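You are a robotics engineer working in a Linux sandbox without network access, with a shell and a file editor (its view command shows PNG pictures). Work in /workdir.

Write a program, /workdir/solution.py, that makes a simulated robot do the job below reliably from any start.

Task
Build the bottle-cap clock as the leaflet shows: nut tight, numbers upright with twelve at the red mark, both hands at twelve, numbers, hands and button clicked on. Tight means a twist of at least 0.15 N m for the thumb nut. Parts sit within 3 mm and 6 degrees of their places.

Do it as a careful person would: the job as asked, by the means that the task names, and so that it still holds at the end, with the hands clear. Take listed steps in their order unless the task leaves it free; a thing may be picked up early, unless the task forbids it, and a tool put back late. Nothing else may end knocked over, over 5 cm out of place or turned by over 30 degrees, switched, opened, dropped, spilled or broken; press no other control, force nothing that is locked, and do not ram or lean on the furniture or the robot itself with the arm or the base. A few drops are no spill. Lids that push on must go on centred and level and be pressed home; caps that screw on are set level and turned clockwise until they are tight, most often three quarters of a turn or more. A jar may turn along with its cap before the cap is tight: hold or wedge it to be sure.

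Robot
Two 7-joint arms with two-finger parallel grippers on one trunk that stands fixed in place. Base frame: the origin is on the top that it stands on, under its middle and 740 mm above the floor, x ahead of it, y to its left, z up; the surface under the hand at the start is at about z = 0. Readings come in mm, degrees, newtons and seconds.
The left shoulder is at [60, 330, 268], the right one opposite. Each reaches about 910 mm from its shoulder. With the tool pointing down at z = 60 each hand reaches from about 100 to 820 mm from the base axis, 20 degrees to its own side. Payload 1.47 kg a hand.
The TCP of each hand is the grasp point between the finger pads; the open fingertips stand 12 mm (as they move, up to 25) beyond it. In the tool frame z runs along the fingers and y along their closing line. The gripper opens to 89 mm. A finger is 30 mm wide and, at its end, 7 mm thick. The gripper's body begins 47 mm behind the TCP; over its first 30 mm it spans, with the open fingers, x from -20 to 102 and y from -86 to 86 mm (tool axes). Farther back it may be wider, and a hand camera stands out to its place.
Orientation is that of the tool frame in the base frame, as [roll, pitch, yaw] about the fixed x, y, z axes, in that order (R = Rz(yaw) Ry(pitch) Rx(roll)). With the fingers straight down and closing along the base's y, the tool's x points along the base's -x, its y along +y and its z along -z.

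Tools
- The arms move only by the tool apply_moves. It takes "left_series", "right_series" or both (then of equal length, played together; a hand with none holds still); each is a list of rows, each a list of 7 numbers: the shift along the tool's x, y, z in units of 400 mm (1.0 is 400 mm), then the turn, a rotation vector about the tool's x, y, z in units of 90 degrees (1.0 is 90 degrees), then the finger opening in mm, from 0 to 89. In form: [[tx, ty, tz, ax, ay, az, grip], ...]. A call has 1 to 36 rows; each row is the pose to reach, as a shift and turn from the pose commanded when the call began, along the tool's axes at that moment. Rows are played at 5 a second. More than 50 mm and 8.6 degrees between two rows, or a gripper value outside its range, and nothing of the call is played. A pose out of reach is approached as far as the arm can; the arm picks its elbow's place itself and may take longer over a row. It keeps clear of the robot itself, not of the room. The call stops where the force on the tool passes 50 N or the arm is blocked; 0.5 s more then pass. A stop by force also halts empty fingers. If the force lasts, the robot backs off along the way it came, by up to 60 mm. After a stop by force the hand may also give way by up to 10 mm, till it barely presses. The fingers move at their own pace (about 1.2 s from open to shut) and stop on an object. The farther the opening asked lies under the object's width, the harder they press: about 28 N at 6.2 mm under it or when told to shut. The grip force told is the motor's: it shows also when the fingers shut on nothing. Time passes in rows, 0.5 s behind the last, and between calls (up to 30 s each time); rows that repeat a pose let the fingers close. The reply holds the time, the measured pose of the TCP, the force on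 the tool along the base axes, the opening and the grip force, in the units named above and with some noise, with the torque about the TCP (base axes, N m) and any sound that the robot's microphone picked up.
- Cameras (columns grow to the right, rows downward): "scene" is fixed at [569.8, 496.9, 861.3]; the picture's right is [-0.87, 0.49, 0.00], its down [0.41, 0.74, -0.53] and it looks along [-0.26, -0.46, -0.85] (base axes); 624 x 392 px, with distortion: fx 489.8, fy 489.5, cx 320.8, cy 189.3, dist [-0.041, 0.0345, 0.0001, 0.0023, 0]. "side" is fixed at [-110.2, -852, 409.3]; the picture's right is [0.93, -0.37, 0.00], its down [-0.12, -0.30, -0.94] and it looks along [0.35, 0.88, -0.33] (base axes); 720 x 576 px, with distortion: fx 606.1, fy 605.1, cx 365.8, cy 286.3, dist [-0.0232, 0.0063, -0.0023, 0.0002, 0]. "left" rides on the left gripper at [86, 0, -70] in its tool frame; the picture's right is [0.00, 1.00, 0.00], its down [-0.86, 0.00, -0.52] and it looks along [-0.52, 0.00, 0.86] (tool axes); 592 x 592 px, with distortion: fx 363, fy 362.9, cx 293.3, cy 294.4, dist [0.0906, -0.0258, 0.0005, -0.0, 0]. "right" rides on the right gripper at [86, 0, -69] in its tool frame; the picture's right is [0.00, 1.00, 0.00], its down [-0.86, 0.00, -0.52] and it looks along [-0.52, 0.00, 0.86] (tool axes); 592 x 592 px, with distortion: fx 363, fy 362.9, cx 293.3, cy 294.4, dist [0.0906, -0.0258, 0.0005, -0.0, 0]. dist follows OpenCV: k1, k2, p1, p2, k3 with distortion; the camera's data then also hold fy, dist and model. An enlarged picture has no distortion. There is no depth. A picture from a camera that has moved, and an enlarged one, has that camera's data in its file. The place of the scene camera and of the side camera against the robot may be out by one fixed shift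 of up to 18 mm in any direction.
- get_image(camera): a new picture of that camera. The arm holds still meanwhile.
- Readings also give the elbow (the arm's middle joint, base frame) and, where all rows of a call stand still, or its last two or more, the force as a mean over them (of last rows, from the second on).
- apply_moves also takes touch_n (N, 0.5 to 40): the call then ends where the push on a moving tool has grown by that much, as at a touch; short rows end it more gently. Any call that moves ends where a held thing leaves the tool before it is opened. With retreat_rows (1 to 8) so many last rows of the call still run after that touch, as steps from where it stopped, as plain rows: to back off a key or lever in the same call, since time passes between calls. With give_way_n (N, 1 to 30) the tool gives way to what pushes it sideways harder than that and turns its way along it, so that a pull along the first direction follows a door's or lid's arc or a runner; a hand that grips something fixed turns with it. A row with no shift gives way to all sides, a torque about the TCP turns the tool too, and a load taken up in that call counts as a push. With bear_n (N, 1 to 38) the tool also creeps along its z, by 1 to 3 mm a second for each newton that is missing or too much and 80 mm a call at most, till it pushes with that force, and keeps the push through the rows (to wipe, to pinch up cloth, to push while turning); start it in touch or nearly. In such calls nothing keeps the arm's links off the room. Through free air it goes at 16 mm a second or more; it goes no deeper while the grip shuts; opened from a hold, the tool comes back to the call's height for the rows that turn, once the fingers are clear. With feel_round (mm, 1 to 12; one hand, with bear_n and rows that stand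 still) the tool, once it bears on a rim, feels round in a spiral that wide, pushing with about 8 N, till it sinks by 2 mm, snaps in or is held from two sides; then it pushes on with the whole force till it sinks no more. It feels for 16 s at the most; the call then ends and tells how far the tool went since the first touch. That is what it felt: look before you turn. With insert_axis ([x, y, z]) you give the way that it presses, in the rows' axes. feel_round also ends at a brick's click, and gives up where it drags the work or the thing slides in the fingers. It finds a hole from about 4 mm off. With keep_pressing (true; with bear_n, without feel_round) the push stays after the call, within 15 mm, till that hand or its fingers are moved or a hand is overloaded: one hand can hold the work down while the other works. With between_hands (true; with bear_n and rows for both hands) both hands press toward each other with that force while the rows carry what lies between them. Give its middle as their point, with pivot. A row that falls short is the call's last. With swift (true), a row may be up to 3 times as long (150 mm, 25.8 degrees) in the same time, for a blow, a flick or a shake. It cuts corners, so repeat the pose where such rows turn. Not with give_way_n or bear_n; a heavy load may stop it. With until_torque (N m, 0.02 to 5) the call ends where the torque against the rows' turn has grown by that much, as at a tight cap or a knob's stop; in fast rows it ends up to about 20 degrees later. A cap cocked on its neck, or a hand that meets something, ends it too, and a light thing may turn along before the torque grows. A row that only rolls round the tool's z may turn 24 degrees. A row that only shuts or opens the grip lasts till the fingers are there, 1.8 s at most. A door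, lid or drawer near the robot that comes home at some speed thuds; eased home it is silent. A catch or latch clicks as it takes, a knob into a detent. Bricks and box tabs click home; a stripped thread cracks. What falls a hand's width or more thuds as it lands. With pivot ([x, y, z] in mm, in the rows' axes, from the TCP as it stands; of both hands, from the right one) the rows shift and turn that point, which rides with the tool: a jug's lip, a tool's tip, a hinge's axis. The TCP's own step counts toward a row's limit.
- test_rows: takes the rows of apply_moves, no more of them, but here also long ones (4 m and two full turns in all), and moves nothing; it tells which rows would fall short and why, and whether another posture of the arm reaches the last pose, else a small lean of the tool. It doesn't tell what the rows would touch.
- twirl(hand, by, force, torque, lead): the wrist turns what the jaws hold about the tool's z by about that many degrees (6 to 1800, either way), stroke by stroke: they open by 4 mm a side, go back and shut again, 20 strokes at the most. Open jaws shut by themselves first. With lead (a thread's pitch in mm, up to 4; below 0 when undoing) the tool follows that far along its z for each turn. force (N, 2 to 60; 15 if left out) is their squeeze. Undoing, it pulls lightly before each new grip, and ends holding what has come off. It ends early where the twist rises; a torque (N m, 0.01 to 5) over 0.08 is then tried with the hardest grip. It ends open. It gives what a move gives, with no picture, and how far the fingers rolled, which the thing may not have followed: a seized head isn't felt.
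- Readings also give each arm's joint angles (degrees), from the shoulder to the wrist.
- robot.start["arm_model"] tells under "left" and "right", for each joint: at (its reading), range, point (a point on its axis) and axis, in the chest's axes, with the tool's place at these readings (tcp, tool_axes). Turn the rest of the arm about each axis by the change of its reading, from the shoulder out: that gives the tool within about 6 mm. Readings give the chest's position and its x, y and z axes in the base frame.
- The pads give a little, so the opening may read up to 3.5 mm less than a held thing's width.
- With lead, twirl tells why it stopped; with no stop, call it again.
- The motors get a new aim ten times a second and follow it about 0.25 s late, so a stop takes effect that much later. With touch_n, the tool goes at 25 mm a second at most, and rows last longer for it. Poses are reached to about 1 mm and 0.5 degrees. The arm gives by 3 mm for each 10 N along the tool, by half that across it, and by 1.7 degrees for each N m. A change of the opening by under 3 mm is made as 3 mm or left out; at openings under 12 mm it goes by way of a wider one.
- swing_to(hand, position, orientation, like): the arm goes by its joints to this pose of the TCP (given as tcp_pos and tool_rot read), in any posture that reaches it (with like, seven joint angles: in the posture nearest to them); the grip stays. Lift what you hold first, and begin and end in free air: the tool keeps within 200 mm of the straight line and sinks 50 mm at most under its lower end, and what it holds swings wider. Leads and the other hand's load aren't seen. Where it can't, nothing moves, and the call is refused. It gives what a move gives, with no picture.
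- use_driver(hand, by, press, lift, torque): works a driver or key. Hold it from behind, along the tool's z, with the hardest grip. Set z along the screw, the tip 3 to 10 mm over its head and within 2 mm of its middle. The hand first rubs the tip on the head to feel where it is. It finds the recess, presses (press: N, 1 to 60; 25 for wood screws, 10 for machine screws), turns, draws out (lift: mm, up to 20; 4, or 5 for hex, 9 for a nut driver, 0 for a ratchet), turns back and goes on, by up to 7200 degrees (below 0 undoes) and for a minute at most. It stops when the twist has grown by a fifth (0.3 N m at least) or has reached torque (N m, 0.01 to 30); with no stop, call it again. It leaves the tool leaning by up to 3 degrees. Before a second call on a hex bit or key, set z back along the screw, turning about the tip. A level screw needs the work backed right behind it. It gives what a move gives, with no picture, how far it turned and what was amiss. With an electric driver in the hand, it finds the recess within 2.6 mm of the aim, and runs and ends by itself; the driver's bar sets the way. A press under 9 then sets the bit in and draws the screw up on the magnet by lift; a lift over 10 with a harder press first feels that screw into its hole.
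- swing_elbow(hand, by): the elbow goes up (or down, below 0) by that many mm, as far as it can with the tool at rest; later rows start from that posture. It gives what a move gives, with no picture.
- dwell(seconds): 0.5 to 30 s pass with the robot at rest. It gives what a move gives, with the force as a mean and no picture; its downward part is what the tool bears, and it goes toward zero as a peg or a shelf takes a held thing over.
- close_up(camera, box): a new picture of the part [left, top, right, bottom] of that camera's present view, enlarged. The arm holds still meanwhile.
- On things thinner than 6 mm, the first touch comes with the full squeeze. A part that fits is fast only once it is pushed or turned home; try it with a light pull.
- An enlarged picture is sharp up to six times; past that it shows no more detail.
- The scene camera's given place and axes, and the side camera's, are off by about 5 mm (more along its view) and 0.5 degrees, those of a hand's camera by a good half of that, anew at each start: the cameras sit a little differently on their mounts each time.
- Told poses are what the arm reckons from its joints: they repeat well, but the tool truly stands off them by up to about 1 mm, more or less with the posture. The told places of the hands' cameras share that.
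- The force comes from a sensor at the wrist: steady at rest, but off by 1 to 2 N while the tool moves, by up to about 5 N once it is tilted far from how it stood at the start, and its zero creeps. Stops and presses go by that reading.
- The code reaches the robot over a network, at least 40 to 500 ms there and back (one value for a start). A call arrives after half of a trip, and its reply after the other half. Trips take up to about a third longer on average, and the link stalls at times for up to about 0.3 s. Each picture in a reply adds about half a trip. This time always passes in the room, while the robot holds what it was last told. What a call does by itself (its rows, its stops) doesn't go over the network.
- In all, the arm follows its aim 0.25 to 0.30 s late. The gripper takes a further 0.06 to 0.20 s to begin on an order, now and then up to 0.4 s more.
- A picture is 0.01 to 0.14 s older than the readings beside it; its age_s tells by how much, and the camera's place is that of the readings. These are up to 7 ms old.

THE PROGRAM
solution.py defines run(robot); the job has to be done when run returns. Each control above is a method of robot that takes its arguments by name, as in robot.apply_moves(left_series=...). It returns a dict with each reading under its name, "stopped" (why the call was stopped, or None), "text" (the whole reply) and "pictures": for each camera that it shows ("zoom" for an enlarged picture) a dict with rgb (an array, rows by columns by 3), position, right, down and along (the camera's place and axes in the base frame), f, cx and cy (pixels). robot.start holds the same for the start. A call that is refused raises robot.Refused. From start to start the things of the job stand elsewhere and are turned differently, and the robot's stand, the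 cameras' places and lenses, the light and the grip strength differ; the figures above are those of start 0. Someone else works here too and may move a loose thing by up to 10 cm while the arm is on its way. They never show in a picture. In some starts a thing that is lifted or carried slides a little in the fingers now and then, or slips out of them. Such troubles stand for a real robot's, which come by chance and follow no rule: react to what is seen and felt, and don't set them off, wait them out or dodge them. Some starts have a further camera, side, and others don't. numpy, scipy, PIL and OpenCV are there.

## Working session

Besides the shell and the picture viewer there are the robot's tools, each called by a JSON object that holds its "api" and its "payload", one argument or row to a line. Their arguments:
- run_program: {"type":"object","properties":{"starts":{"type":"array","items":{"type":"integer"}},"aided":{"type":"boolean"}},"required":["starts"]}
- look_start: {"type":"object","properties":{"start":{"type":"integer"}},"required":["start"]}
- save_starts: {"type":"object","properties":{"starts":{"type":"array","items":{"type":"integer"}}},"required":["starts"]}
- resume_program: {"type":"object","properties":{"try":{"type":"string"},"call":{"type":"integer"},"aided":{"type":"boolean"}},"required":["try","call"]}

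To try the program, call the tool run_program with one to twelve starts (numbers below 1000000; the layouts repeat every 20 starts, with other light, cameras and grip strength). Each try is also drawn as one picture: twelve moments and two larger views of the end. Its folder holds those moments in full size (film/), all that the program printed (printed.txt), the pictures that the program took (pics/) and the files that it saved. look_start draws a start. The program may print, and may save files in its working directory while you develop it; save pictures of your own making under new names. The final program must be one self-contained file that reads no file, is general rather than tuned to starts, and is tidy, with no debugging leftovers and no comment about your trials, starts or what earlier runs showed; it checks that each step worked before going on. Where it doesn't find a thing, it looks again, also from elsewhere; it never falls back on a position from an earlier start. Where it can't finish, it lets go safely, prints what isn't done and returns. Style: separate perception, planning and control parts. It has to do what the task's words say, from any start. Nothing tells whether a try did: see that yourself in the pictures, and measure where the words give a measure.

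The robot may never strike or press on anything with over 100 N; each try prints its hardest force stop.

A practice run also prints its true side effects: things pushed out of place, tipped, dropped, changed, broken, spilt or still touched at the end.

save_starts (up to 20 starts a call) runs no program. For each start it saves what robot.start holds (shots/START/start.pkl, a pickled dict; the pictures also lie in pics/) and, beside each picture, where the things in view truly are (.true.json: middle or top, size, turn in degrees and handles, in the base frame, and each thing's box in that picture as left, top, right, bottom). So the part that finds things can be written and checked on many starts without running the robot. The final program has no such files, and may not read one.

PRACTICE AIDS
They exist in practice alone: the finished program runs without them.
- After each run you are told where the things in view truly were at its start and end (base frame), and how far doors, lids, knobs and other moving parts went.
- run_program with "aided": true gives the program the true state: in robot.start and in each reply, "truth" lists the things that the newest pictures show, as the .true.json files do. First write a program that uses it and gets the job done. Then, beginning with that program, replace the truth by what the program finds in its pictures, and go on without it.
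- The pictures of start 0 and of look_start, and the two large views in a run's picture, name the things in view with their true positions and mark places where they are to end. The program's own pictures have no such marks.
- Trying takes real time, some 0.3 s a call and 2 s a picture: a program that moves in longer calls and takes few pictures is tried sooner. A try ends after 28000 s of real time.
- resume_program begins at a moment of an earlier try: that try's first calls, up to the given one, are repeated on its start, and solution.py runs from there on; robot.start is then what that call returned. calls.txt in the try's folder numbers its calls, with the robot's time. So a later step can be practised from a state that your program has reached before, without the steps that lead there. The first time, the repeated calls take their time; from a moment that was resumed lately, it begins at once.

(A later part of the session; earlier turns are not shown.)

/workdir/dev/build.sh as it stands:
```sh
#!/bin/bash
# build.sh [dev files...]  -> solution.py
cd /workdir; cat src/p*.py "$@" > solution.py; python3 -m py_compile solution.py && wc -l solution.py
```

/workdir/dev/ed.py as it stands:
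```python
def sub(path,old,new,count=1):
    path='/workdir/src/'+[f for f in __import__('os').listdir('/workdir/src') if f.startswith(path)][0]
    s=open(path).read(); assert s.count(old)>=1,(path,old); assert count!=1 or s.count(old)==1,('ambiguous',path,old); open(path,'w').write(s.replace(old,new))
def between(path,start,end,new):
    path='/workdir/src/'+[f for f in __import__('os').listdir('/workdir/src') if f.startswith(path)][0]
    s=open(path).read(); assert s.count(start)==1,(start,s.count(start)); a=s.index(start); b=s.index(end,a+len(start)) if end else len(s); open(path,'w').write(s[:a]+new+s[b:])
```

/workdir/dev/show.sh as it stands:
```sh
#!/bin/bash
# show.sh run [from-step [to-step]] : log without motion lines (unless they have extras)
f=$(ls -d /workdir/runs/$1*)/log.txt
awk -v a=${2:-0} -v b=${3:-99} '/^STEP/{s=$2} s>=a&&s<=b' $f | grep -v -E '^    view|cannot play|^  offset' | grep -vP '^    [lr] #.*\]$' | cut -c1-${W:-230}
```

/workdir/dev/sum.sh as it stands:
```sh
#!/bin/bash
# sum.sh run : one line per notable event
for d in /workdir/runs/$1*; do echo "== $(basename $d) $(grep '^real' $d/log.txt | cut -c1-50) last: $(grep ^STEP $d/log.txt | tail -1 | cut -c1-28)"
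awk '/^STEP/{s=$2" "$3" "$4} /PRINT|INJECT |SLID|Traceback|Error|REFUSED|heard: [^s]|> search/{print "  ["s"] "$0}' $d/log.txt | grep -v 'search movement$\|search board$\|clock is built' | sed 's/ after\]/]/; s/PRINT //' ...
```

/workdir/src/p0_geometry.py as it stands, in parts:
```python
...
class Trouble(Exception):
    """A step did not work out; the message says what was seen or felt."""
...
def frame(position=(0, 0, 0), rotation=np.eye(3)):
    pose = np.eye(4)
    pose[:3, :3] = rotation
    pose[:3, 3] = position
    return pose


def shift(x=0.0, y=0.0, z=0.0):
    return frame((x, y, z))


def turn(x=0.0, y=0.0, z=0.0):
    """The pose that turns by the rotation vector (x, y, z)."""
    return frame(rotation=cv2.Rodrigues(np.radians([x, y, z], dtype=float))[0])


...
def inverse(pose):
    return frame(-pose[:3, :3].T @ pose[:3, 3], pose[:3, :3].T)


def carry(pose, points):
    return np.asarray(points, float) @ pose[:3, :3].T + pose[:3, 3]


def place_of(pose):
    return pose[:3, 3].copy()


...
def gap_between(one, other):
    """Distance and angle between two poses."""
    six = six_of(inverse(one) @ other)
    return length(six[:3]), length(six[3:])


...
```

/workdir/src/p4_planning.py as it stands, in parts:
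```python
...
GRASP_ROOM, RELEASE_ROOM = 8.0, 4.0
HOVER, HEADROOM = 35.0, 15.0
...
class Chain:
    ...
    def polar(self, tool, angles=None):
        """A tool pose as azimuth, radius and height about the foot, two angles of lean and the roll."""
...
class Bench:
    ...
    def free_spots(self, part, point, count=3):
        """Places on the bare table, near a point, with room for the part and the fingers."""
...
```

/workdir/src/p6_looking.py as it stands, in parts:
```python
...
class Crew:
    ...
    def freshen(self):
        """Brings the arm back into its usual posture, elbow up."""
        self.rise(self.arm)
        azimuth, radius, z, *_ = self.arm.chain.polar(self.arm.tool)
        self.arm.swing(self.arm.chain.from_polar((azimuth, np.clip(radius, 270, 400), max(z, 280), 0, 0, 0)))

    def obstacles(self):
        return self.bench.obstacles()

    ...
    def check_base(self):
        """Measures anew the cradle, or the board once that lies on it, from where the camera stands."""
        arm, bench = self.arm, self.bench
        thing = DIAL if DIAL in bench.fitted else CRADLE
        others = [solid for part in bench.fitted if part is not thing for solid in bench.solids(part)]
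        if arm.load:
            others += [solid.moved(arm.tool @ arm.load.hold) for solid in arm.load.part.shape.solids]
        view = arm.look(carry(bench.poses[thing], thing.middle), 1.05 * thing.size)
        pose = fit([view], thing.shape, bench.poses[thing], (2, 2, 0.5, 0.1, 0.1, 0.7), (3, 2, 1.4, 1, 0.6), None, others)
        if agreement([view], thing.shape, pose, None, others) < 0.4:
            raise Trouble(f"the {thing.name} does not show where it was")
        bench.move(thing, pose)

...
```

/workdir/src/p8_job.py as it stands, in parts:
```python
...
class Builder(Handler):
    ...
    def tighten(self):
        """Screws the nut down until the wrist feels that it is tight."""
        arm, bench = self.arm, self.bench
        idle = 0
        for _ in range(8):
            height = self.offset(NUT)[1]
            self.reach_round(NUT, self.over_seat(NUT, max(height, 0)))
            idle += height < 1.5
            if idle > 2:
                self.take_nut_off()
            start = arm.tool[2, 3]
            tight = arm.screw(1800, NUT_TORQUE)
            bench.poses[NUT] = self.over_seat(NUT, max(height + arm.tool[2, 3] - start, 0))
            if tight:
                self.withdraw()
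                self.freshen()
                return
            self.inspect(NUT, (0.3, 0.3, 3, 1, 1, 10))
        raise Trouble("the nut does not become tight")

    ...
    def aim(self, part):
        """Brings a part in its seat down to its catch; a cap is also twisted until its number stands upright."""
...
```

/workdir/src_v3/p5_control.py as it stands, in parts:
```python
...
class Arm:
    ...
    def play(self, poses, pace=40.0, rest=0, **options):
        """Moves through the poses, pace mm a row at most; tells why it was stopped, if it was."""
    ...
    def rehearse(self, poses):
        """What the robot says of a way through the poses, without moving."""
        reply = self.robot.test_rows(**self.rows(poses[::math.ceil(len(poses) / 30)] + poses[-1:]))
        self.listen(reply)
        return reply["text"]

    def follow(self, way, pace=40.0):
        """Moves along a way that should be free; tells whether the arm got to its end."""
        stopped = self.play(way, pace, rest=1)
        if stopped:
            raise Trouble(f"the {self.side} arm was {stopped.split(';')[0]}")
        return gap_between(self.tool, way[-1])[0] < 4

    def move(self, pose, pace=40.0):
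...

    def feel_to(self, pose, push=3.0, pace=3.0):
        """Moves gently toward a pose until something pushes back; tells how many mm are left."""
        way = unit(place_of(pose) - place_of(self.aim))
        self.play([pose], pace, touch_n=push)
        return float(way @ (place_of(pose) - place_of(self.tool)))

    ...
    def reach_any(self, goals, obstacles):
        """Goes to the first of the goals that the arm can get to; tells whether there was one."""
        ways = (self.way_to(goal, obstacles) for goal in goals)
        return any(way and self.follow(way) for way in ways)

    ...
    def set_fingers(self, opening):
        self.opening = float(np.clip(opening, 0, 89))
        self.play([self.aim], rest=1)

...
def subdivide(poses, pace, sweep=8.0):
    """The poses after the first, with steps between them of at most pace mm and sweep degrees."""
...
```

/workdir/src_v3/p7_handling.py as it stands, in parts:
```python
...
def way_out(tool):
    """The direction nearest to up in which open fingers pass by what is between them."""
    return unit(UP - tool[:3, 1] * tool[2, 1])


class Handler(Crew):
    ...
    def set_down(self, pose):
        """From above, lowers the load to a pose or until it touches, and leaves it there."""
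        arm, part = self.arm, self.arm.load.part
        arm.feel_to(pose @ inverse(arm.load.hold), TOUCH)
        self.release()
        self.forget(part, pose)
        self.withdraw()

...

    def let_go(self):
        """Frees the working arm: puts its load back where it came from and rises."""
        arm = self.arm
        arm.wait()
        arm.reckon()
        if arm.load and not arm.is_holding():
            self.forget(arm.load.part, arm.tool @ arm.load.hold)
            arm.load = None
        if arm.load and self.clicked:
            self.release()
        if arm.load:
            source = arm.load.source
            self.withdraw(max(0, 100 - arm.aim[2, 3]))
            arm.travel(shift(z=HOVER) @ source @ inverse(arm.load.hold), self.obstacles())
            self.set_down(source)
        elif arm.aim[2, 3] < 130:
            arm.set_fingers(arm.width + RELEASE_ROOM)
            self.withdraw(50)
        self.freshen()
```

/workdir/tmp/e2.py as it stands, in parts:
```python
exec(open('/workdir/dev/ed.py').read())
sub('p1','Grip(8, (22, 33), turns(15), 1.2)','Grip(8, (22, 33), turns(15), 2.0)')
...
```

```bash
cd /workdir && W=260 dev/show.sh 036_start69 8 9 | grep -v "touch_top\|press_home\|aim cap" | head -120
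```

```text
STEP 8 cap 6 after call 650 real 578
  plan cap 6 L grasp [246.8, -40.8, 45.6, -34.5, 0.0] to [264.4, 200.3, 60.0, -60.4, 0.1] part [264.43, 200.34, 37.39, -0.4, 0.09] room 8.0 hold [-0.0, -0.0, 22.59] cpu 0.24
 > take cap 6
  refine cap 6 v [27] [246.54, -40.65, 22.9, 24.59, 0.0] d [-0.15, 0.23, -0.1, 0.0, 0.0, -0.96] shown 1.0
 > insert cap 6
INJECT cap 6 at [257.58, -15.55, 50.17]
PRINT Setback: INJECTED drop.
 > let_go
 > search cap 6
 > read_caps
  tray [189.05, -45.37, 0.0, 30.57, 0.0] {9: [149.0, 22.0, 23.0, 21.0], 1: [228.0, -112.0, 23.0, 41.0], 4: [183.0, -139.0, 23.0, 61.0], 7: [104.0, -4.0, 23.0, 41.0], 10: [220.0, 4.0, 23.0, 56.0], 2: [130.0, -49.0, 23.0, 6.0], 5: [202.0, -67.0, 23.0, 1.0]}
  tray [188.12, -45.26, 0.0, 30.53, 0.0] {12: [220.0, 4.0, 23.0, 56.0], 3: [130.0, -49.0, 23.0, 6.0], 6: [149.0, 23.0, 23.0, -159.0], 8: [202.0, -67.0, 23.0, 1.0]}
  plan cap 6 NONE cpu 8.77
 > put_aside cap 6 [206.96, 111.77, 30.19]
  plan cap 6 NONE cpu 12.37
PRINT Setback: no grasp of the cap 6 is clear.
 > let_go
 > search cap 6
 > read_caps
  tray [188.88, -45.38, 0.0, 30.55, 0.0] {9: [149.0, 22.0, 23.0, 21.0], 1: [228.0, -112.0, 23.0, 41.0], 4: [183.0, -139.0, 23.0, 61.0], 7: [104.0, -4.0, 23.0, 41.0], 10: [220.0, 4.0, 23.0, 56.0], 2: [130.0, -49.0, 23.0, 6.0], 5: [202.0, -67.0, 23.0, 1.0]}
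  tray [188.11, -45.26, 0.0, 30.55, 0.0] {12: [220.0, 4.0, 23.0, 56.0], 3: [130.0, -49.0, 23.0, 6.0], 6: [150.0, 23.0, 23.0, -159.0], 8: [202.0, -67.0, 23.0, 6.0]}
  plan cap 6 NONE cpu 8.73
 > put_aside cap 6 [207.07, 111.84, 30.19]
  plan cap 6 NONE cpu 12.12
PRINT Setback: no grasp of the cap 6 is clear.
 > let_go
 > search cap 6
 > read_caps
  tray [188.15, -45.28, 0.0, 30.54, 0.0] {9: [148.0, 23.0, 23.0, 21.0], 1: [228.0, -112.0, 23.0, 41.0], 4: [183.0, -138.0, 23.0, 61.0], 7: [104.0, -4.0, 23.0, 41.0], 10: [220.0, 4.0, 23.0, 56.0], 2: [130.0, -49.0, 23.0, 6.0], 5: [201.0, -67.0, 23.0, 1.0]}
  tray [188.8, -45.4, 0.0, 30.55, 0.0] {3: [130.0, -49.0, 23.0, 6.0], 6: [150.0, 23.0, 23.0, -159.0], 8: [202.0, -67.0, 23.0, 6.0]}
  lens [-0.79, 1.17, -6.6, -0.2, -0.01, 0.04] [0.0, 0.02]
  agree dial [34, 35, 36, 37, 38] [345.73, 199.62, 28.0, -0.07, 0.02] 0.82
  plan cap 6 R grasp [149.7, 23.2, 47.1, 50.5, 0.0] to [264.4, 200.3, 61.5, -150.4, 0.1] part [264.43, 200.34, 37.39, -0.4, 0.09] room 8.0 hold [0.0, -0.0, 24.09] cpu 5.33
 > take cap 6
  refine cap 6 v [39] [148.18, 22.46, 23.07, 21.03, 0.0] d [1.7, 0.11, 0.07, -0.0, -0.0, -179.51] shown 0.83
 > insert cap 6
 > check_load
  held cap 6 v 40 [263.08, 199.47, 49.88, 0.09, 0.17] tool d [0.57, 0.52, -0.11, -0.19, -0.27, -0.16] shown 0.83
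  agree dial [41] [346.0, 199.45, 28.49, -0.13, 0.13] 0.78
  refine cap 6 v [42] [264.1, 199.52, 37.45, 0.09, 0.21] d [-0.18, 0.14, 0.17, 0.03, -0.03, 0.1] shown 0.83
PRINT Setback: the cap 6 does not click.
 > let_go
  refine cap 6 v [43] [263.83, 199.61, 37.43, 0.11, 0.14] d [-0.27, 0.09, -0.02, -0.18, 0.06, 0.02] shown 0.8
PRINT Setback: the cap 6 does not click.
 > let_go
  refine cap 6 v [44] [264.45, 200.09, 38.68, 178.34, 2.91] d [0.62, 0.48, 1.25, 1.8, 4.13, 178.19] shown 0.67
PRINT Setback: the cap 6 does not sit in its place.
 > let_go
  plan cap 6 L grasp [264.9, 201.2, 61.2, -106.6, 2.9] to [263.9, 199.6, 60.1, 74.9, 0.1] part [263.98, 199.62, 37.53, -0.13, 0.13] room 8.0 hold [-0.0, -0.0, 22.59] cpu 1.42
 > take cap 6
  refine cap 6 v [45] [264.72, 198.74, 38.64, 178.81, 1.62] d [-0.31, 1.34, -0.1, -1.3, 0.26, 0.46] shown 0.66
 > insert cap 6
 > check_load
  SLID cap 6 v 46 [263.85, 201.01, 51.02, -179.66, 9.79] tool d [3.38, 0.28, -0.18, -3.42, -14.32, 178.95] shown 0.86
  agree dial [47] [346.19, 199.61, 28.13, -0.21, 0.22] 0.8
    l #811 1471.0 [266.7, 200.6, 67.9, -163.3, 8.5] w 30.2 F [0.2, -0.9, 1.4] left hand out of reach, approached as far as the arm can: row 16 (row 16: the arm would meet the robot's body; short by 0.0 mm and 3.0 degrees)
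    l #812 1471.8 [266.5, 200.7, 67.9, -163.4, 8.5] w 30.2 F [0.3, -1.0, 1.4] left hand out of reach, approached as far as the arm can: row 1 (row 1: the arm would meet the robot's body; short by 0.0 mm and 8.0 degrees)
    l #813 1472.6 [266.5, 200.7, 67.9, -163.5, 8.5] w 30.2 F [0.3, -1.1, 1.4] left hand out of reach, approached as far as the arm can: row 1 (row 1: the arm would meet the robot's body; short by 1.0 mm and 7.0 degrees)
    l #814 1473.5 [266.5, 200.7, 67.9, -163.5, 8.5] w 30.2 F [0.3, -1.1, 1.4] left hand out of reach, approached as far as the arm can: row 1 (row 1: the arm would meet the robot's body; short by 0.0 mm and 7.0 degrees)
 > check_load
  held cap 6 v 48 [262.38, 202.47, 45.98, -57.89, 4.71] tool d [-0.88, 0.77, -0.06, 0.07, -0.1, -0.04] shown 0.83
    l #817 1476.2 [266.7, 200.7, 67.0, -163.5, 8.5] w 30.2 F [0.2, -0.9, 1.2] left hand out of reach, approached as far as the arm can: row 1 (row 1: the arm would meet the robot's body; short by 1.0 mm and 7.0 degrees)
    l #818 1477.0 [266.7, 200.7, 67.0, -163.5, 8.5] w 30.2 F [0.2, -0.9, 1.2] left hand out of reach, approached as far as the arm can: row 1 (row 1: the arm would meet the robot's body; short by 0.0 mm and 7.0 degrees)
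 > check_load
  held cap 6 v 49 [262.36, 202.34, 45.07, -57.88, 4.73] tool d [0.24, -0.07, 0.03, 0.01, 0.02, -0.01] shown 0.84
    l #820 1478.8 [266.7, 200.7, 67.0, -163.5, 8.5] w 30.2 F [0.3, -0.9, 1.0] left hand out of reach, approached as far as the arm can: row 1 (row 1: the arm would meet the robot's body; short by 0.0 mm and 7.0 degrees)
    l #821 1479.6 [266.7, 200.7, 67.0, -163.5, 8.5] w 30.2 F [0.3, -1.0, 1.0] left hand out of reach, approached as far as the arm can: row 1 (row 1: the arm would meet the robot's body; short by 1.0 mm and 7.0 degrees)
    l #822 1480.4 [266.7, 200.7, 67.0, -163.5, 8.5] w 30.2 F [0.2, -0.9, 1.2] left hand out of reach, approached as far as the arm can: row 1 (row 1: the arm would meet the robot's body; short by 0.0 mm and 7.0 degrees)
 > check_load
  held cap 6 v 50 [262.36, 202.34, 45.07, -57.88, 4.75] tool d [0.01, 0.0, -0.0, 0.02, 0.01, 0.0] shown 0.85
    l #824 1482.1 [266.7, 200.7, 67.0, -163.5, 8.5] w 30.2 F [0.2, -0.9, 1.2] left hand out of reach, approached as far as the arm can: row 1 (row 1: the arm would meet the robot's body; short by 0.0 mm and 7.0 degrees)
    l #825 1483.0 [266.7, 200.7, 67.0, -163.5, 8.5] w 30.2 F [0.1, -1.0, 1.1] left hand out of reach, approached as far as the arm can: row 1 (row 1: the arm would meet the robot's body; short by 1.0 mm and 7.0 degrees)
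    l #826 1483.8 [266.7, 200.7, 67.0, -163.5, 8.5] w 30.2 F [0.2, -0.8, 1.2] left hand out of reach, approached as far as the arm can: row 1 (row 1: the arm would meet the robot's body; short by 0.0 mm and 7.0 degrees)
 > check_load
  held cap 6 v 51 [262.36, 202.34, 45.07, -57.88, 4.75] tool d [-0.0, -0.0, 0.0, 0.01, -0.01, 0.01] shown 0.85
    l #828 1485.5 [266.7, 200.7, 67.0, -163.5, 8.5] w 30.2 F [0.0, -0.9, 1.1] left hand out of reach, approached as far as the arm can: row 1 (row 1: the arm would meet the robot's body; short by 0.0 mm and 7.0 degrees)
    l #829 1486.7 [266.7, 200.7, 67.0, -163.5, 8.5] w 30.2 F [0.1, -1.0, 1.2] left hand out of reach, approached as far as the arm can: row 3 (row 3: the arm would meet the robot's body; short by 4.0 mm and 0.0 degrees)
    l #830 1487.6 [266.7, 200.7, 67.0, -163.5, 8.5] w 30.2 F [0.2, -0.9, 1.2] left hand out of reach, approached as far as the arm can: row 1 (row 1: the arm would meet the robot's body; short by 0.0 mm and 7.0 degrees)
 > check_load
  held cap 6 v 52 [262.36, 202.34, 45.07, -57.89, 4.76] tool d [0.0, -0.0, -0.0, 0.01, 0.0, 0.01] shown 0.85
    l #833 1490.3 [266.7, 200.7, 67.0, -163.5, 8.5] w 30.2 F [0.1, -0.9, 1.0] left hand out of reach, approached as far as the arm can: row 1 (row 1: the arm would meet the robot's body; short by 1.0 mm and 7.0 degrees)
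    l #834 1491.1 [266.7, 200.7, 67.0, -163.5, 8.5] w 30.2 F [0.1, -0.9, 1.0] left hand out of reach, approached as far as the arm can: row 1 (row 1: the arm would meet the robot's body; short by 0.0 mm and 7.0 degrees)
 > check_load
  held cap 6 v 53 [262.36, 202.34, 45.08, -57.9, 4.76] tool d [0.01, -0.0, -0.01, 0.0, 0.0, 0.01] shown 0.83
    l #836 1492.9 [266.7, 200.7, 67.0, -163.5, 8.5] w 30.2 F [0.1, -0.9, 1.1] left hand out of reach, approached as far as the arm can: row 1 (row 1: the arm would meet the robot's body; short by 0.0 mm and 7.0 degrees)
    l #837 1493.7 [266.7, 200.7, 67.0, -163.5, 8.5] w 30.2 F [0.2, -0.9, 0.9] left hand out of reach, approached as far as the arm can: row 1 (row 1: the arm would meet the robot's body; short by 1.0 mm and 7.0 degrees)
    l #838 1494.5 [266.7, 200.7, 67.0, -163.5, 8.5] w 30.2 F [0.1, -0.9, 1.0] left hand out of reach, approached as far as the arm can: row 1 (row 1: the arm would meet the robot's body; short by 0.0 mm and 7.0 degrees)
 > check_load
  held cap 6 v 54 [262.35, 202.34, 45.08, -57.88, 4.77] tool d [0.0, 0.0, 0.0, 0.0, 0.01, -0.02] shown 0.84
    l #840 1496.3 [266.7, 200.7, 67.0, -163.5, 8.5] w 30.2 F [0.2, -0.9, 1.2] left hand out of reach, approached as far as the arm can: row 1 (row 1: the arm would meet the robot's body; short by 0.0 mm and 7.0 degrees)
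    l #841 1497.5 [266.7, 200.7, 67.0, -163.5, 8.5] w 30.2 F [0.0, -0.8, 1.1] left hand out of reach, approached as far as the arm can: row 3 (row 3: the arm would meet the robot's body; short by 4.0 mm and 0.0 degrees)
    l #842 1498.3 [266.7, 200.7, 67.0, -163.5, 8.5] w 30.2 F [0.1, -0.9, 1.0] left hand out of reach, approached as far as the arm can: row 1 (row 1: the arm would meet the robot's body; short by 0.0 mm and 7.0 degrees)
 > check_load
  held cap 6 v 55 [262.35, 202.34, 45.08, -57.86, 4.78] tool d [0.0, -0.0, -0.0, 0.01, 0.01, -0.02] shown 0.84
    l #845 1501.3 [266.7, 200.7, 67.0, -163.5, 8.5] w 30.2 F [0.3, -1.1, 1.1] left hand out of reach, approached as far as the arm can: row 2 (row 2: the arm would meet the robot's body; short by 3.0 mm and 0.0 degrees)
    l #846 1502.2 [266.7, 200.7, 67.0, -163.5, 8.5] w 30.2 F [0.1, -1.0, 0.8] left hand out of reach, approached as far as the arm can: row 1 (row 1: the arm would meet the robot's body; short by 0.0 mm and 7.0 degrees)
 > check_load
  held cap 6 v 56 [262.36, 202.33, 45.08, -57.89, 4.79] tool d [-0.0, -0.0, -0.0, 0.01, 0.0, 0.03] shown 0.85
    l #849 1505.0 [266.7, 200.7, 67.0, -163.5, 8.5] w 30.2 F [0.2, -1.0, 0.9] left hand out of reach, approached as far as the arm can: row 1 (row 1: the arm would meet the robot's body; short by 1.0 mm and 7.0 degrees)
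    l #850 1505.8 [266.7, 200.7, 67.0, -163.5, 8.5] w 30.2 F [0.3, -1.1, 1.0] left hand out of reach, approached as far as the arm can: row 1 (row 1: the arm would meet the robot's body; short by 0.0 mm and 7.0 degrees)
 > check_load
  held cap 6 v 57 [262.36, 202.34, 45.08, -57.9, 4.79] tool d [-0.0, -0.0, -0.0, 0.0, -0.01, 0.01] shown 0.86
PRINT Setback: the cap 6 catches above its seat.
 > let_go
    l #853 1508.6 [266.7, 200.7, 67.0, -163.5, 8.5] w 30.2 F [0.2, -1.0, 0.9] left hand out of reach, approached as far as the arm can: row 1 (row 1: the arm would meet the robot's body; short by 11.0 mm and 0.0 degrees)
PRINT Setback: the left arm fell short of its goal.
PRINT SKIPPED cap 6 a step failed 8 times
 > let_go
    l #855 1510.5 [266.7, 200.7, 67.0, -163.5, 8.5] w 30.2 F [0.3, -0.9, 0.9] left hand out of reach, approached as far as the arm can: row 1 (row 1: the arm would meet the robot's body; short by 11.0 mm and 0.0 degrees)
PRINT Giving up: the left arm fell short of its goal.
 > let_go
    l #857 1512.4 [266.7, 200.7, 67.0, -163.5, 8.5] w 30.2 F [0.2, -1.0, 0.9] left hand out of reach, approached as far as the arm can: row 1 (row 1: the arm would meet the robot's body; short by 11.0 mm and 0.0 degrees)
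PRINT While clearing the hands: the left arm fell short of its goal.
PRINT Not fitted: cap 12, cap 3, cap 6, cap 9, cap 1, cap 4, cap 7, cap 10, cap 2, cap 5, cap 8, cap 11, hour hand, minute hand, button.
real 873.89 calls 863 views 57
```

```bash
cd /workdir && grep -hE "(refine|held|SLID) (hour|minute) hand" runs/0[23]*/log.txt | awk '{print $1,$2,$NF}' | sort | uniq -c | sort -k2,3 -k4n | awk '{printf "%s %s %s:%s | ", $2,$3,$4,$1} END{print ""}'
```

```text
held hour 0.89:1 | held hour 0.9:1 | held hour 0.93:1 | held hour 0.95:1 | held hour 0.96:3 | held hour 0.97:3 | held hour 0.98:6 | held hour 0.99:1 | held minute 0.89:2 | held minute 0.9:3 | held minute 0.91:3 | held minute 0.92:1 | held minute 0.93:6 | held minute 0.94:1 | held minute 0.95:2 | held minute 0.96:3 | held minute 0.97:1 | refine hour 0.29:1 | refine hour 0.5:1 | refine hour 0.51:1 | refine hour 0.52:1 | refine hour 0.53:1 | refine hour 0.55:1 | refine hour 0.58:1 | refine hour 0.62:1 | refine hour 0.67:1 | refine hour 0.75:1 | refine hour 0.78:3 | refine hour 0.8:1 | refine hour 0.84:1 | refine hour 0.85:2 | refine hour 0.86:2 | refine hour 0.87:2 | refine hour 0.88:4 | refine hour 0.89:4 | refine hour 0.9:1 | refine hour 0.91:5 | refine hour 0.92:3 | refine hour 0.93:2 | refine hour 0.94:7 | refine hour 0.95:3 | refine hour 0.96:13 | refine hour 0.97:15 | refine hour 0.98:17 | refine hour 0.99:4 | refine minute 0.03:1 | refine minute 0.47:2 | refine minute 0.49:1 | refine minute 0.7:1 | refine minute 0.71:1 | refine minute 0.76:2 | refine minute 0.77:7 | refine minute 0.78:6 | refine minute 0.79:4 | refine minute 0.8:1 | refine minute 0.83:1 | refine minute 0.85:2 | refine minute 0.86:4 | refine minute 0.87:5 | refine minute 0.88:6 | refine minute 0.89:3 | refine minute 0.9:3 | refine minute 0.91:7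 | refine minute 0.92:10 | refine minute 0.93:18 | refine minute 0.94:2 | refine minute 0.95:1 | refine minute 0.96:3 | refine minute 0.97:2 | refine minute 0.98:4 | refine minute 0.99:3 | 
```

```bash
cd /workdir && cat > tmp/e.py <<'EOF'
exec(open('dev/ed.py').read())
sub('p5','''        return gap_between(self.tool, way[-1])[0] < 4
''','''        distance, angle = gap_between(self.tool, way[-1])
        return distance < 4 and angle < 4
''')
sub('p5','''    def feel_to(self, pose''','''    def back_off(self, way):
        """Shifts the tool; where the arm stands in its own way, the wrist unwinds as it goes."""
        sense = np.sign(self.chain.polar(self.tool, self.angles)[5])
        for unwinding in (0, 10, 25, 50, 90):
            goal = frame(way) @ self.aim @ turn(z=sense * unwinding)
            if "fall short" not in self.rehearse(subdivide([self.aim, goal], 15)):
                break
        self.play([goal], 15, rest=1)

    def feel_to(self, pose''')
between('p7','''        if arm.load:
            source = arm.load.source''','''        self.freshen()''','''        if arm.load:
            arm.back_off(way_out(arm.aim) * max(20, 100 - arm.aim[2, 3]))
            self.put_back()
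        elif arm.aim[2, 3] < 130:
            arm.set_fingers(arm.width + RELEASE_ROOM)
            arm.back_off(way_out(arm.aim) * 50)
''')
sub('p7','''    def let_go(self):''','''    def put_back(self):
        """Sets the load down where it came from, or else as it hangs on the bare table."""
        arm, load = self.arm, self.arm.load
        hanging = frame(rotation=(arm.tool @ load.hold)[:3, :3])
        hanging = shift(z=-carry(hanging, load.part.corners)[:, 2].min()) @ hanging
        for pose in [load.source] + [frame(spot) @ hanging for spot in self.bench.free_spots(load.part, place_of(arm.tool))]:
            if arm.reach_any([shift(z=HOVER) @ pose @ inverse(load.hold)], self.obstacles()):
                return self.set_down(pose)
        raise Trouble(f"the {arm.side} arm finds no place for the {load.part.name}")

    def let_go(self):''')
EOF
python3 tmp/e.py; tail -32 src/p7*; cat dev/ed.py
```

```text
        arm.press(CLICK_FORCE)
        self.withdraw(4)
        arm.set_fingers(part.width + GRASP_ROOM)
        self.withdraw(4)

    def put_back(self):
        """Sets the load down where it came from, or else as it hangs on the bare table."""
        arm, load = self.arm, self.arm.load
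        hanging = frame(rotation=(arm.tool @ load.hold)[:3, :3])
        hanging = shift(z=-carry(hanging, load.part.corners)[:, 2].min()) @ hanging
        for pose in [load.source] + [frame(spot) @ hanging for spot in self.bench.free_spots(load.part, place_of(arm.tool))]:
            if arm.reach_any([shift(z=HOVER) @ pose @ inverse(load.hold)], self.obstacles()):
                return self.set_down(pose)
        raise Trouble(f"the {arm.side} arm finds no place for the {load.part.name}")

    def let_go(self):
        """Frees the working arm: puts its load back where it came from and rises."""
        arm = self.arm
        arm.wait()
        arm.reckon()
        if arm.load and not arm.is_holding():
            self.forget(arm.load.part, arm.tool @ arm.load.hold)
            arm.load = None
        if arm.load and self.clicked:
            self.release()
        if arm.load:
            arm.back_off(way_out(arm.aim) * max(20, 100 - arm.aim[2, 3]))
            self.put_back()
        elif arm.aim[2, 3] < 130:
            arm.set_fingers(arm.width + RELEASE_ROOM)
            arm.back_off(way_out(arm.aim) * 50)
        self.freshen()
def sub(path,old,new,count=1):
    path='/workdir/src/'+[f for f in __import__('os').listdir('/workdir/src') if f.startswith(path)][0]
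    s=open(path).read(); assert s.count(old)>=1,(path,old); assert count!=1 or s.count(old)==1,('ambiguous',path,old); open(path,'w').write(s.replace(old,new))
def between(path,start,end,new):
    path='/workdir/src/'+[f for f in __import__('os').listdir('/workdir/src') if f.startswith(path)][0]
    s=open(path).read(); assert s.count(start)==1,(start,s.count(start)); a=s.index(start); b=s.index(end,a+len(start)) if end else len(s); open(path,'w').write(s[:a]+new+s[b:])
```

```bash
cd /workdir && echo '{}' > dev/opt.json && dev/build.sh dev/log.py && rm -rf src_v4 && cp -r src src_v4
```

```text
2738 solution.py
```

{"api": "run_program", "payload": {
  "starts": [21,33,38,39]
}}

```text
start 21: the program ran to its end; ended at 1247 s after 718 calls; force stops 0; side effects: none; picture: runs/037_start21/film.png
truly, at the start (base frame, mm): clock movement middle [188.0, 215.0, 29.0], turned 120.0 degrees; clock face board middle [396.0, 296.0, 42.0], turned -64.0 degrees; steel washer middle [420.0, -176.0, 21.0], turned -93.0 degrees; number cap middle [202.0, -202.0, 26.0], turned -75.0 degrees; number cap middle [206.0, -254.0, 26.0], turned -112.0 degrees; number cap middle [209.0, -306.0, 26.0], turned -82.0 degrees; number cap middle [212.0, -358.0, 26.0], turned -57.0 degrees; number cap middle [254.0, -199.0, 26.0], turned -97.0 degrees; number cap middle [257.0, -251.0, 26.0], turned -69.0 degrees; number cap middle [261.0, -303.0, 26.0], turned -119.0 degrees; number cap middle [264.0, -355.0, 26.0], turned -79.0 degrees; number cap middle [306.0, -196.0, 26.0], turned -102.0 degrees; number cap middle [309.0, -248.0, 26.0], turned -63.0 degrees; number cap middle [312.0, -300.0, 26.0], turned -93.0 degrees; number cap middle [316.0,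 -352.0, 26.0], turned -52.0 degrees; thumb nut middle [478.0, -214.0, 15.0], turned -102.0 degrees
truly, at the end (base frame, mm): clock movement middle [357.0, 0.0, 41.0], turned -91.0 degrees; clock face board middle [344.0, -1.0, 35.0], turned -90.0 degrees; steel washer middle [345.0, -1.0, 34.0], turned -53.0 degrees; number cap middle [274.0, 40.0, 40.0], turned -91.0 degrees; number cap middle [385.0, -72.0, 40.0], turned -90.0 degrees; number cap middle [416.0, 40.0, 40.0], turned -90.0 degrees; number cap middle [303.0, -72.0, 40.0], turned -90.0 degrees; number cap middle [345.0, 81.0, 40.0], turned -90.0 degrees; number cap middle [426.0, -1.0, 40.0], turned -91.0 degrees; number cap middle [273.0, -42.0, 40.0], turned -90.0 degrees; number cap middle [415.0, -42.0, 40.0], turned -90.0 degrees; number cap middle [344.0, -83.0, 40.0], turned -90.0 degrees; number cap middle [386.0, 70.0, 40.0], turned -90.0 degrees; number cap middle [262.0, -1.0, 40.0], turned -90.0 degrees; number cap middle [304.0, 70.0, 40.0], turned -90.0 degrees; thumb nut middle [345.0, 0.0, 39.0], turned -83.0 degrees
The clock is built.

start 33: the program ran to its end; ended at 1173 s after 698 calls; force stops 0; side effects: none; picture: runs/037_start33/film.png
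truly, at the start (base frame, mm): clock movement middle [89.0, 149.0, 29.0], turned 80.0 degrees; clock face board middle [399.0, 457.0, 42.0], turned -115.0 degrees; steel washer middle [424.0, -117.0, 21.0], turned -86.0 degrees; number cap middle [223.0, -78.0, 26.0], turned -77.0 degrees; number cap middle [225.0, -130.0, 26.0], turned -114.0 degrees; number cap middle [226.0, -182.0, 26.0], turned -84.0 degrees; number cap middle [227.0, -234.0, 26.0], turned -59.0 degrees; number cap middle [275.0, -76.0, 26.0], turned -99.0 degrees; number cap middle [277.0, -128.0, 26.0], turned -71.0 degrees; number cap middle [278.0, -180.0, 26.0], turned -121.0 degrees; number cap middle [279.0, -232.0, 26.0], turned -81.0 degrees; number cap middle [327.0, -75.0, 26.0], turned -104.0 degrees; number cap middle [329.0, -127.0, 26.0], turned -65.0 degrees; number cap middle [330.0, -179.0, 26.0], turned -95.0 degrees; number cap middle [331.0, -231.0, 26.0], turned -54.0 degrees; thumb nut middle [540.0, -151.0, 5.0], turned 4.0 degrees
truly, at the end (base frame, mm): clock movement middle [357.0, 100.0, 41.0], turned -91.0 degrees; clock face board middle [346.0, 99.0, 35.0], turned -90.0 degrees; steel washer middle [345.0, 99.0, 34.0], turned -53.0 degrees; number cap middle [274.0, 140.0, 40.0], turned -90.0 degrees; number cap middle [387.0, 28.0, 40.0], turned -90.0 degrees; number cap middle [417.0, 140.0, 40.0], turned -90.0 degrees; number cap middle [305.0, 28.0, 40.0], turned -90.0 degrees; number cap middle [345.0, 181.0, 40.0], turned -90.0 degrees; number cap middle [428.0, 99.0, 40.0], turned -91.0 degrees; number cap middle [275.0, 58.0, 40.0], turned -90.0 degrees; number cap middle [417.0, 58.0, 40.0], turned -90.0 degrees; number cap middle [346.0, 17.0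, 40.0], turned -90.0 degrees; number cap middle [386.0, 170.0, 40.0], turned -90.0 degrees; number cap middle [264.0, 99.0, 40.0], turned -90.0 degrees; number cap middle [304.0, 170.0, 40.0], turned -90.0 degrees; thumb nut middle [345.0, 100.0, 39.0], turned -53.0 degrees
The clock is built.

start 38: the program ran to its end; ended at 1266 s after 744 calls; force stops 0; side effects: none; picture: runs/037_start38/film.png
truly, at the start (base frame, mm): clock movement middle [122.0, 27.0, 29.0], turned -28.0 degrees; clock face board middle [413.0, 239.0, 42.0], turned -109.0 degrees; steel washer middle [446.0, -190.0, 21.0], turned -90.0 degrees; number cap middle [231.0, -220.0, 26.0], turned -89.0 degrees; number cap middle [221.0, -271.0, 26.0], turned -126.0 degrees; number cap middle [212.0, -322.0, 26.0], turned -96.0 degrees; number cap middle [202.0, -373.0, 26.0], turned -71.0 degrees; number cap middle [282.0, -229.0, 26.0], turned -111.0 degrees; number cap middle [273.0, -280.0, 26.0], turned -83.0 degrees; number cap middle [263.0, -331.0, 26.0], turned -133.0 degrees; number cap middle [254.0, -383.0, 26.0], turned -93.0 degrees; number cap middle [333.0, -239.0, 26.0], turned -116.0 degrees; number cap middle [324.0, -290.0, 26.0], turned -77.0 degrees; number cap middle [314.0, -341.0, 26.0], turned -107.0 degrees; number cap middle [305.0, -392.0, 26.0], turned -66.0 degrees; thumb nut middle [492.0, -255.0, 15.0], turned -33.0 degrees
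truly, at the end (base frame, mm): clock movement middle [357.0, 0.0, 41.0], turned -91.0 degrees; clock face board middle [345.0, -1.0, 35.0], turned -90.0 degrees; steel washer middle [345.0, -1.0, 34.0], turned -64.0 degrees; number cap middle [274.0, 40.0, 40.0], turned -89.0 degrees; number cap middle [386.0, -72.0, 40.0], turned -90.0 degrees; number cap middle [416.0, 40.0, 40.0], turned -90.0 degrees; number cap middle [304.0, -72.0, 40.0], turned -89.0 degrees; number cap middle [345.0, 81.0, 40.0], turned -90.0 degrees; number cap middle [427.0, -1.0, 40.0], turned -90.0 degrees; number cap middle [274.0, -42.0, 40.0], turned -90.0 degrees; number cap middle [416.0, -42.0, 40.0], turned -90.0 degrees; number cap middle [345.0, -83.0, 40.0], turned -90.0 degrees; number cap middle [386.0, 70.0, 40.0], turned -90.0 degrees; number cap middle [263.0, -1.0, 40.0], turned -90.0 degrees; number cap middle [304.0, 70.0, 40.0], turned -90.0 degrees; thumb nut middle [345.0, 0.0, 39.0], turned -20.0 degrees
Setback: the nut is no longer where it was.
Setback: the minute hand is 0.5 mm aside, 2.1 mm high and turned by 1 degrees.
The clock is built.

start 39: the program ran to its end; ended at 1893 s after 993 calls; force stops 3, the hardest at 59 N; side effects: none; picture: runs/037_start39/film.png
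truly, at the start (base frame, mm): clock movement middle [76.0, 137.0, 29.0], turned -49.0 degrees; clock face board middle [371.0, 254.0, 42.0], turned -78.0 degrees; steel washer middle [445.0, -290.0, 21.0], turned -90.0 degrees; number cap middle [193.0, -360.0, 26.0], turned -48.0 degrees; number cap middle [219.0, -405.0, 26.0], turned -85.0 degrees; number cap middle [245.0, -450.0, 26.0], turned -55.0 degrees; number cap middle [271.0, -495.0, 26.0], turned -30.0 degrees; number cap middle [238.0, -334.0, 26.0], turned -70.0 degrees; number cap middle [264.0, -379.0, 26.0], turned -42.0 degrees; number cap middle [290.0, -424.0, 26.0], turned -92.0 degrees; number cap middle [316.0, -469.0, 26.0], turned -52.0 degrees; number cap middle [283.0, -308.0, 26.0], turned -75.0 degrees; number cap middle [309.0, -353.0, 26.0], turned -36.0 degrees; number cap middle [335.0, -398.0, 26.0], turned -66.0 degrees; number cap middle [361.0, -443.0, 26.0], turned -25.0 degrees; thumb nut middle [558.0, -313.0, 5.0], turned -77.0 degrees
truly, at the end (base frame, mm): clock movement middle [357.0, -100.0, 41.0], turned -91.0 degrees; clock face board middle [346.0, -101.0, 35.0], turned -90.0 degrees; steel washer middle [345.0, -100.0, 34.0], turned -68.0 degrees; number cap middle [275.0, -60.0, 40.0], turned -90.0 degrees; number cap middle [387.0, -172.0, 40.0], turned -90.0 degrees; number cap middle [417.0, -60.0, 40.0], turned -90.0 degrees; number cap middle [305.0, -172.0, 40.0], turned -89.0 degrees; number cap middle [346.0, -19.0, 40.0], turned -90.0 degrees; number cap middle [428.0, -101.0, 40.0], turned -90.0 degrees; number cap middle [275.0, -142.0, 40.0], turned -90.0 degrees; number cap middle [417.0, -142.0, 40.0], turned -90.0 degrees; number cap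 middle [346.0, -183.0, 40.0], turned -90.0 degrees; number cap middle [387.0, -30.0, 40.0], turned -89.0 degrees; number cap middle [264.0, -101.0, 40.0], turned -90.0 degrees; number cap middle [305.0, -30.0, 40.0], turned -90.0 degrees; thumb nut middle [345.0, -100.0, 39.0], turned 40.0 degrees
Setback: the left arm found no clear way.
Setback: the left arm found no clear way.
Setback: the left arm was stopped in row 19 (left hand): the held thing left the tool.
Setback: the left arm was stopped in row 7 (left hand): the held thing left the tool.
Setback: the right arm was stopped in row 16 (right hand): the force on the tool passed its limit at 50 N (the readings are from after the stop) (hand on the other arm).
Setback: the right arm was stopped in row 13 (left hand): the force on the tool passed its limit at 59 N (the readings are from after the stop) (hand on the other arm).
Setback: the right arm was stopped in row 18 (left hand): the force on the tool passed its limit at 55 N (the readings are from after the stop) (hand on the other arm).
Setback: the cap 10 catches above its seat.
Setback: the right arm was stopped in row 2 (right hand): the held thing left the tool.
The clock is built.
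```

```bash
cd /workdir && N=30 dev/sum.sh 037; grep -n "other arm" runs/037_start39/log.txt | cut -c1-250
```

```text
== 037_start21 real 843.56 calls 718 views 157 last: STEP 21 new after call 710 r
  [5 nut]   SLID nut v 62 [344.42, 0.99, 76.93, 22.29, 0.67] tool d [0.77, -0.43, 0.06, 0.1, -0.52, 7.88] shown 0.96
== 037_start33 real 831.34 calls 698 views 154 last: STEP 21 new after call 690 r
  [5 nut]   SLID nut v 63 [345.93, 98.57, 76.46, 37.08, 0.33] tool d [0.8, 0.87, -0.3, -0.01, -0.13, -7.06] shown 0.93
  [20 button]   SLID button v 149 [345.33, 99.13, 75.17, 73.96, 0.25] tool d [-0.06, 0.92, 0.02, -0.26, -0.11, -14.21] shown 0.87
== 037_start38 real 861.99 calls 744 views 163 last: STEP 21 new after call 736 r
  [5 nut]  > search nut
  [5 nut] Setback: the nut is no longer where it was.
  [5 nut]  > search nut
  [19 minute hand] Setback: the minute hand is 0.5 mm aside, 2.1 mm high and turned by 1 degrees.
== 037_start39 real 1165.54 calls 993 views 208 last: STEP 21 new after call 985 r
  [1 movement] Setback: the left arm found no clear way.
  [1 movement] Setback: the left arm was stopped in row 19 (left hand): the held thing left the tool.
  [1 movement] Setback: the left arm was stopped in row 7 (left hand): the held thing left the tool.
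  [2 board] Setback: the right arm was stopped in row 16 (right hand): the force on the tool passed its limit at 50 N (the readings are from after the stop) (hand on the 
  [2 board] Setback: the right arm was stopped in row 13 (left hand): the force on the tool passed its limit at 59 N (the readings are from after the stop) (hand on the o
  [2 board] Setback: the right arm was stopped in row 18 (left hand): the force on the tool passed its limit at 55 N (the readings are from after the stop) (hand on the o
  [13 cap 10]   SLID cap 10 v 133 [386.46, -28.41, 51.26, 0.1, 7.39] tool d [-0.83, -0.76, -1.41, 7.58, -0.59, -0.4] shown 1.0
  [13 cap 10] Setback: the cap 10 catches above its seat.
  [13 cap 10]  > search cap 10
  [19 minute hand] Setback: the right arm was stopped in row 2 (right hand): the held thing left the tool.
  [20 button]  > search button
248:    r #245 463.6 [351.8, 253.5, 252.4, 133.3, 0.4] w 88.7 F [0.3, -0.6, -0.1] stops so far: 1, the hardest at 50 N stopped in row 16 (right hand): the force on the tool passed its limit at 50 N (the readings are from after the stop) (hand on the 
249:PRINT Setback: the right arm was stopped in row 16 (right hand): the force on the tool passed its limit at 50 N (the readings are from after the stop) (hand on the other arm).
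256:    r #250 474.8 [343.3, 290.4, 296.3, 136.1, 7.5] w 88.7 F [-1.5, -0.9, 1.9] stops so far: 2, the hardest at 59 N stopped in row 13 (left hand): the force on the tool passed its limit at 59 N (the readings are from after the stop) (hand on the o
257:PRINT Setback: the right arm was stopped in row 13 (left hand): the force on the tool passed its limit at 59 N (the readings are from after the stop) (hand on the other arm).
269:    r #261 492.8 [343.8, 288.5, 260.5, 82.8, 6.5] w 88.7 F [0.6, -0.3, 0.9] stops so far: 3, the hardest at 59 N stopped in row 18 (left hand): the force on the tool passed its limit at 55 N (the readings are from after the stop) (hand on the oth
270:PRINT Setback: the right arm was stopped in row 18 (left hand): the force on the tool passed its limit at 55 N (the readings are from after the stop) (hand on the other arm).
```

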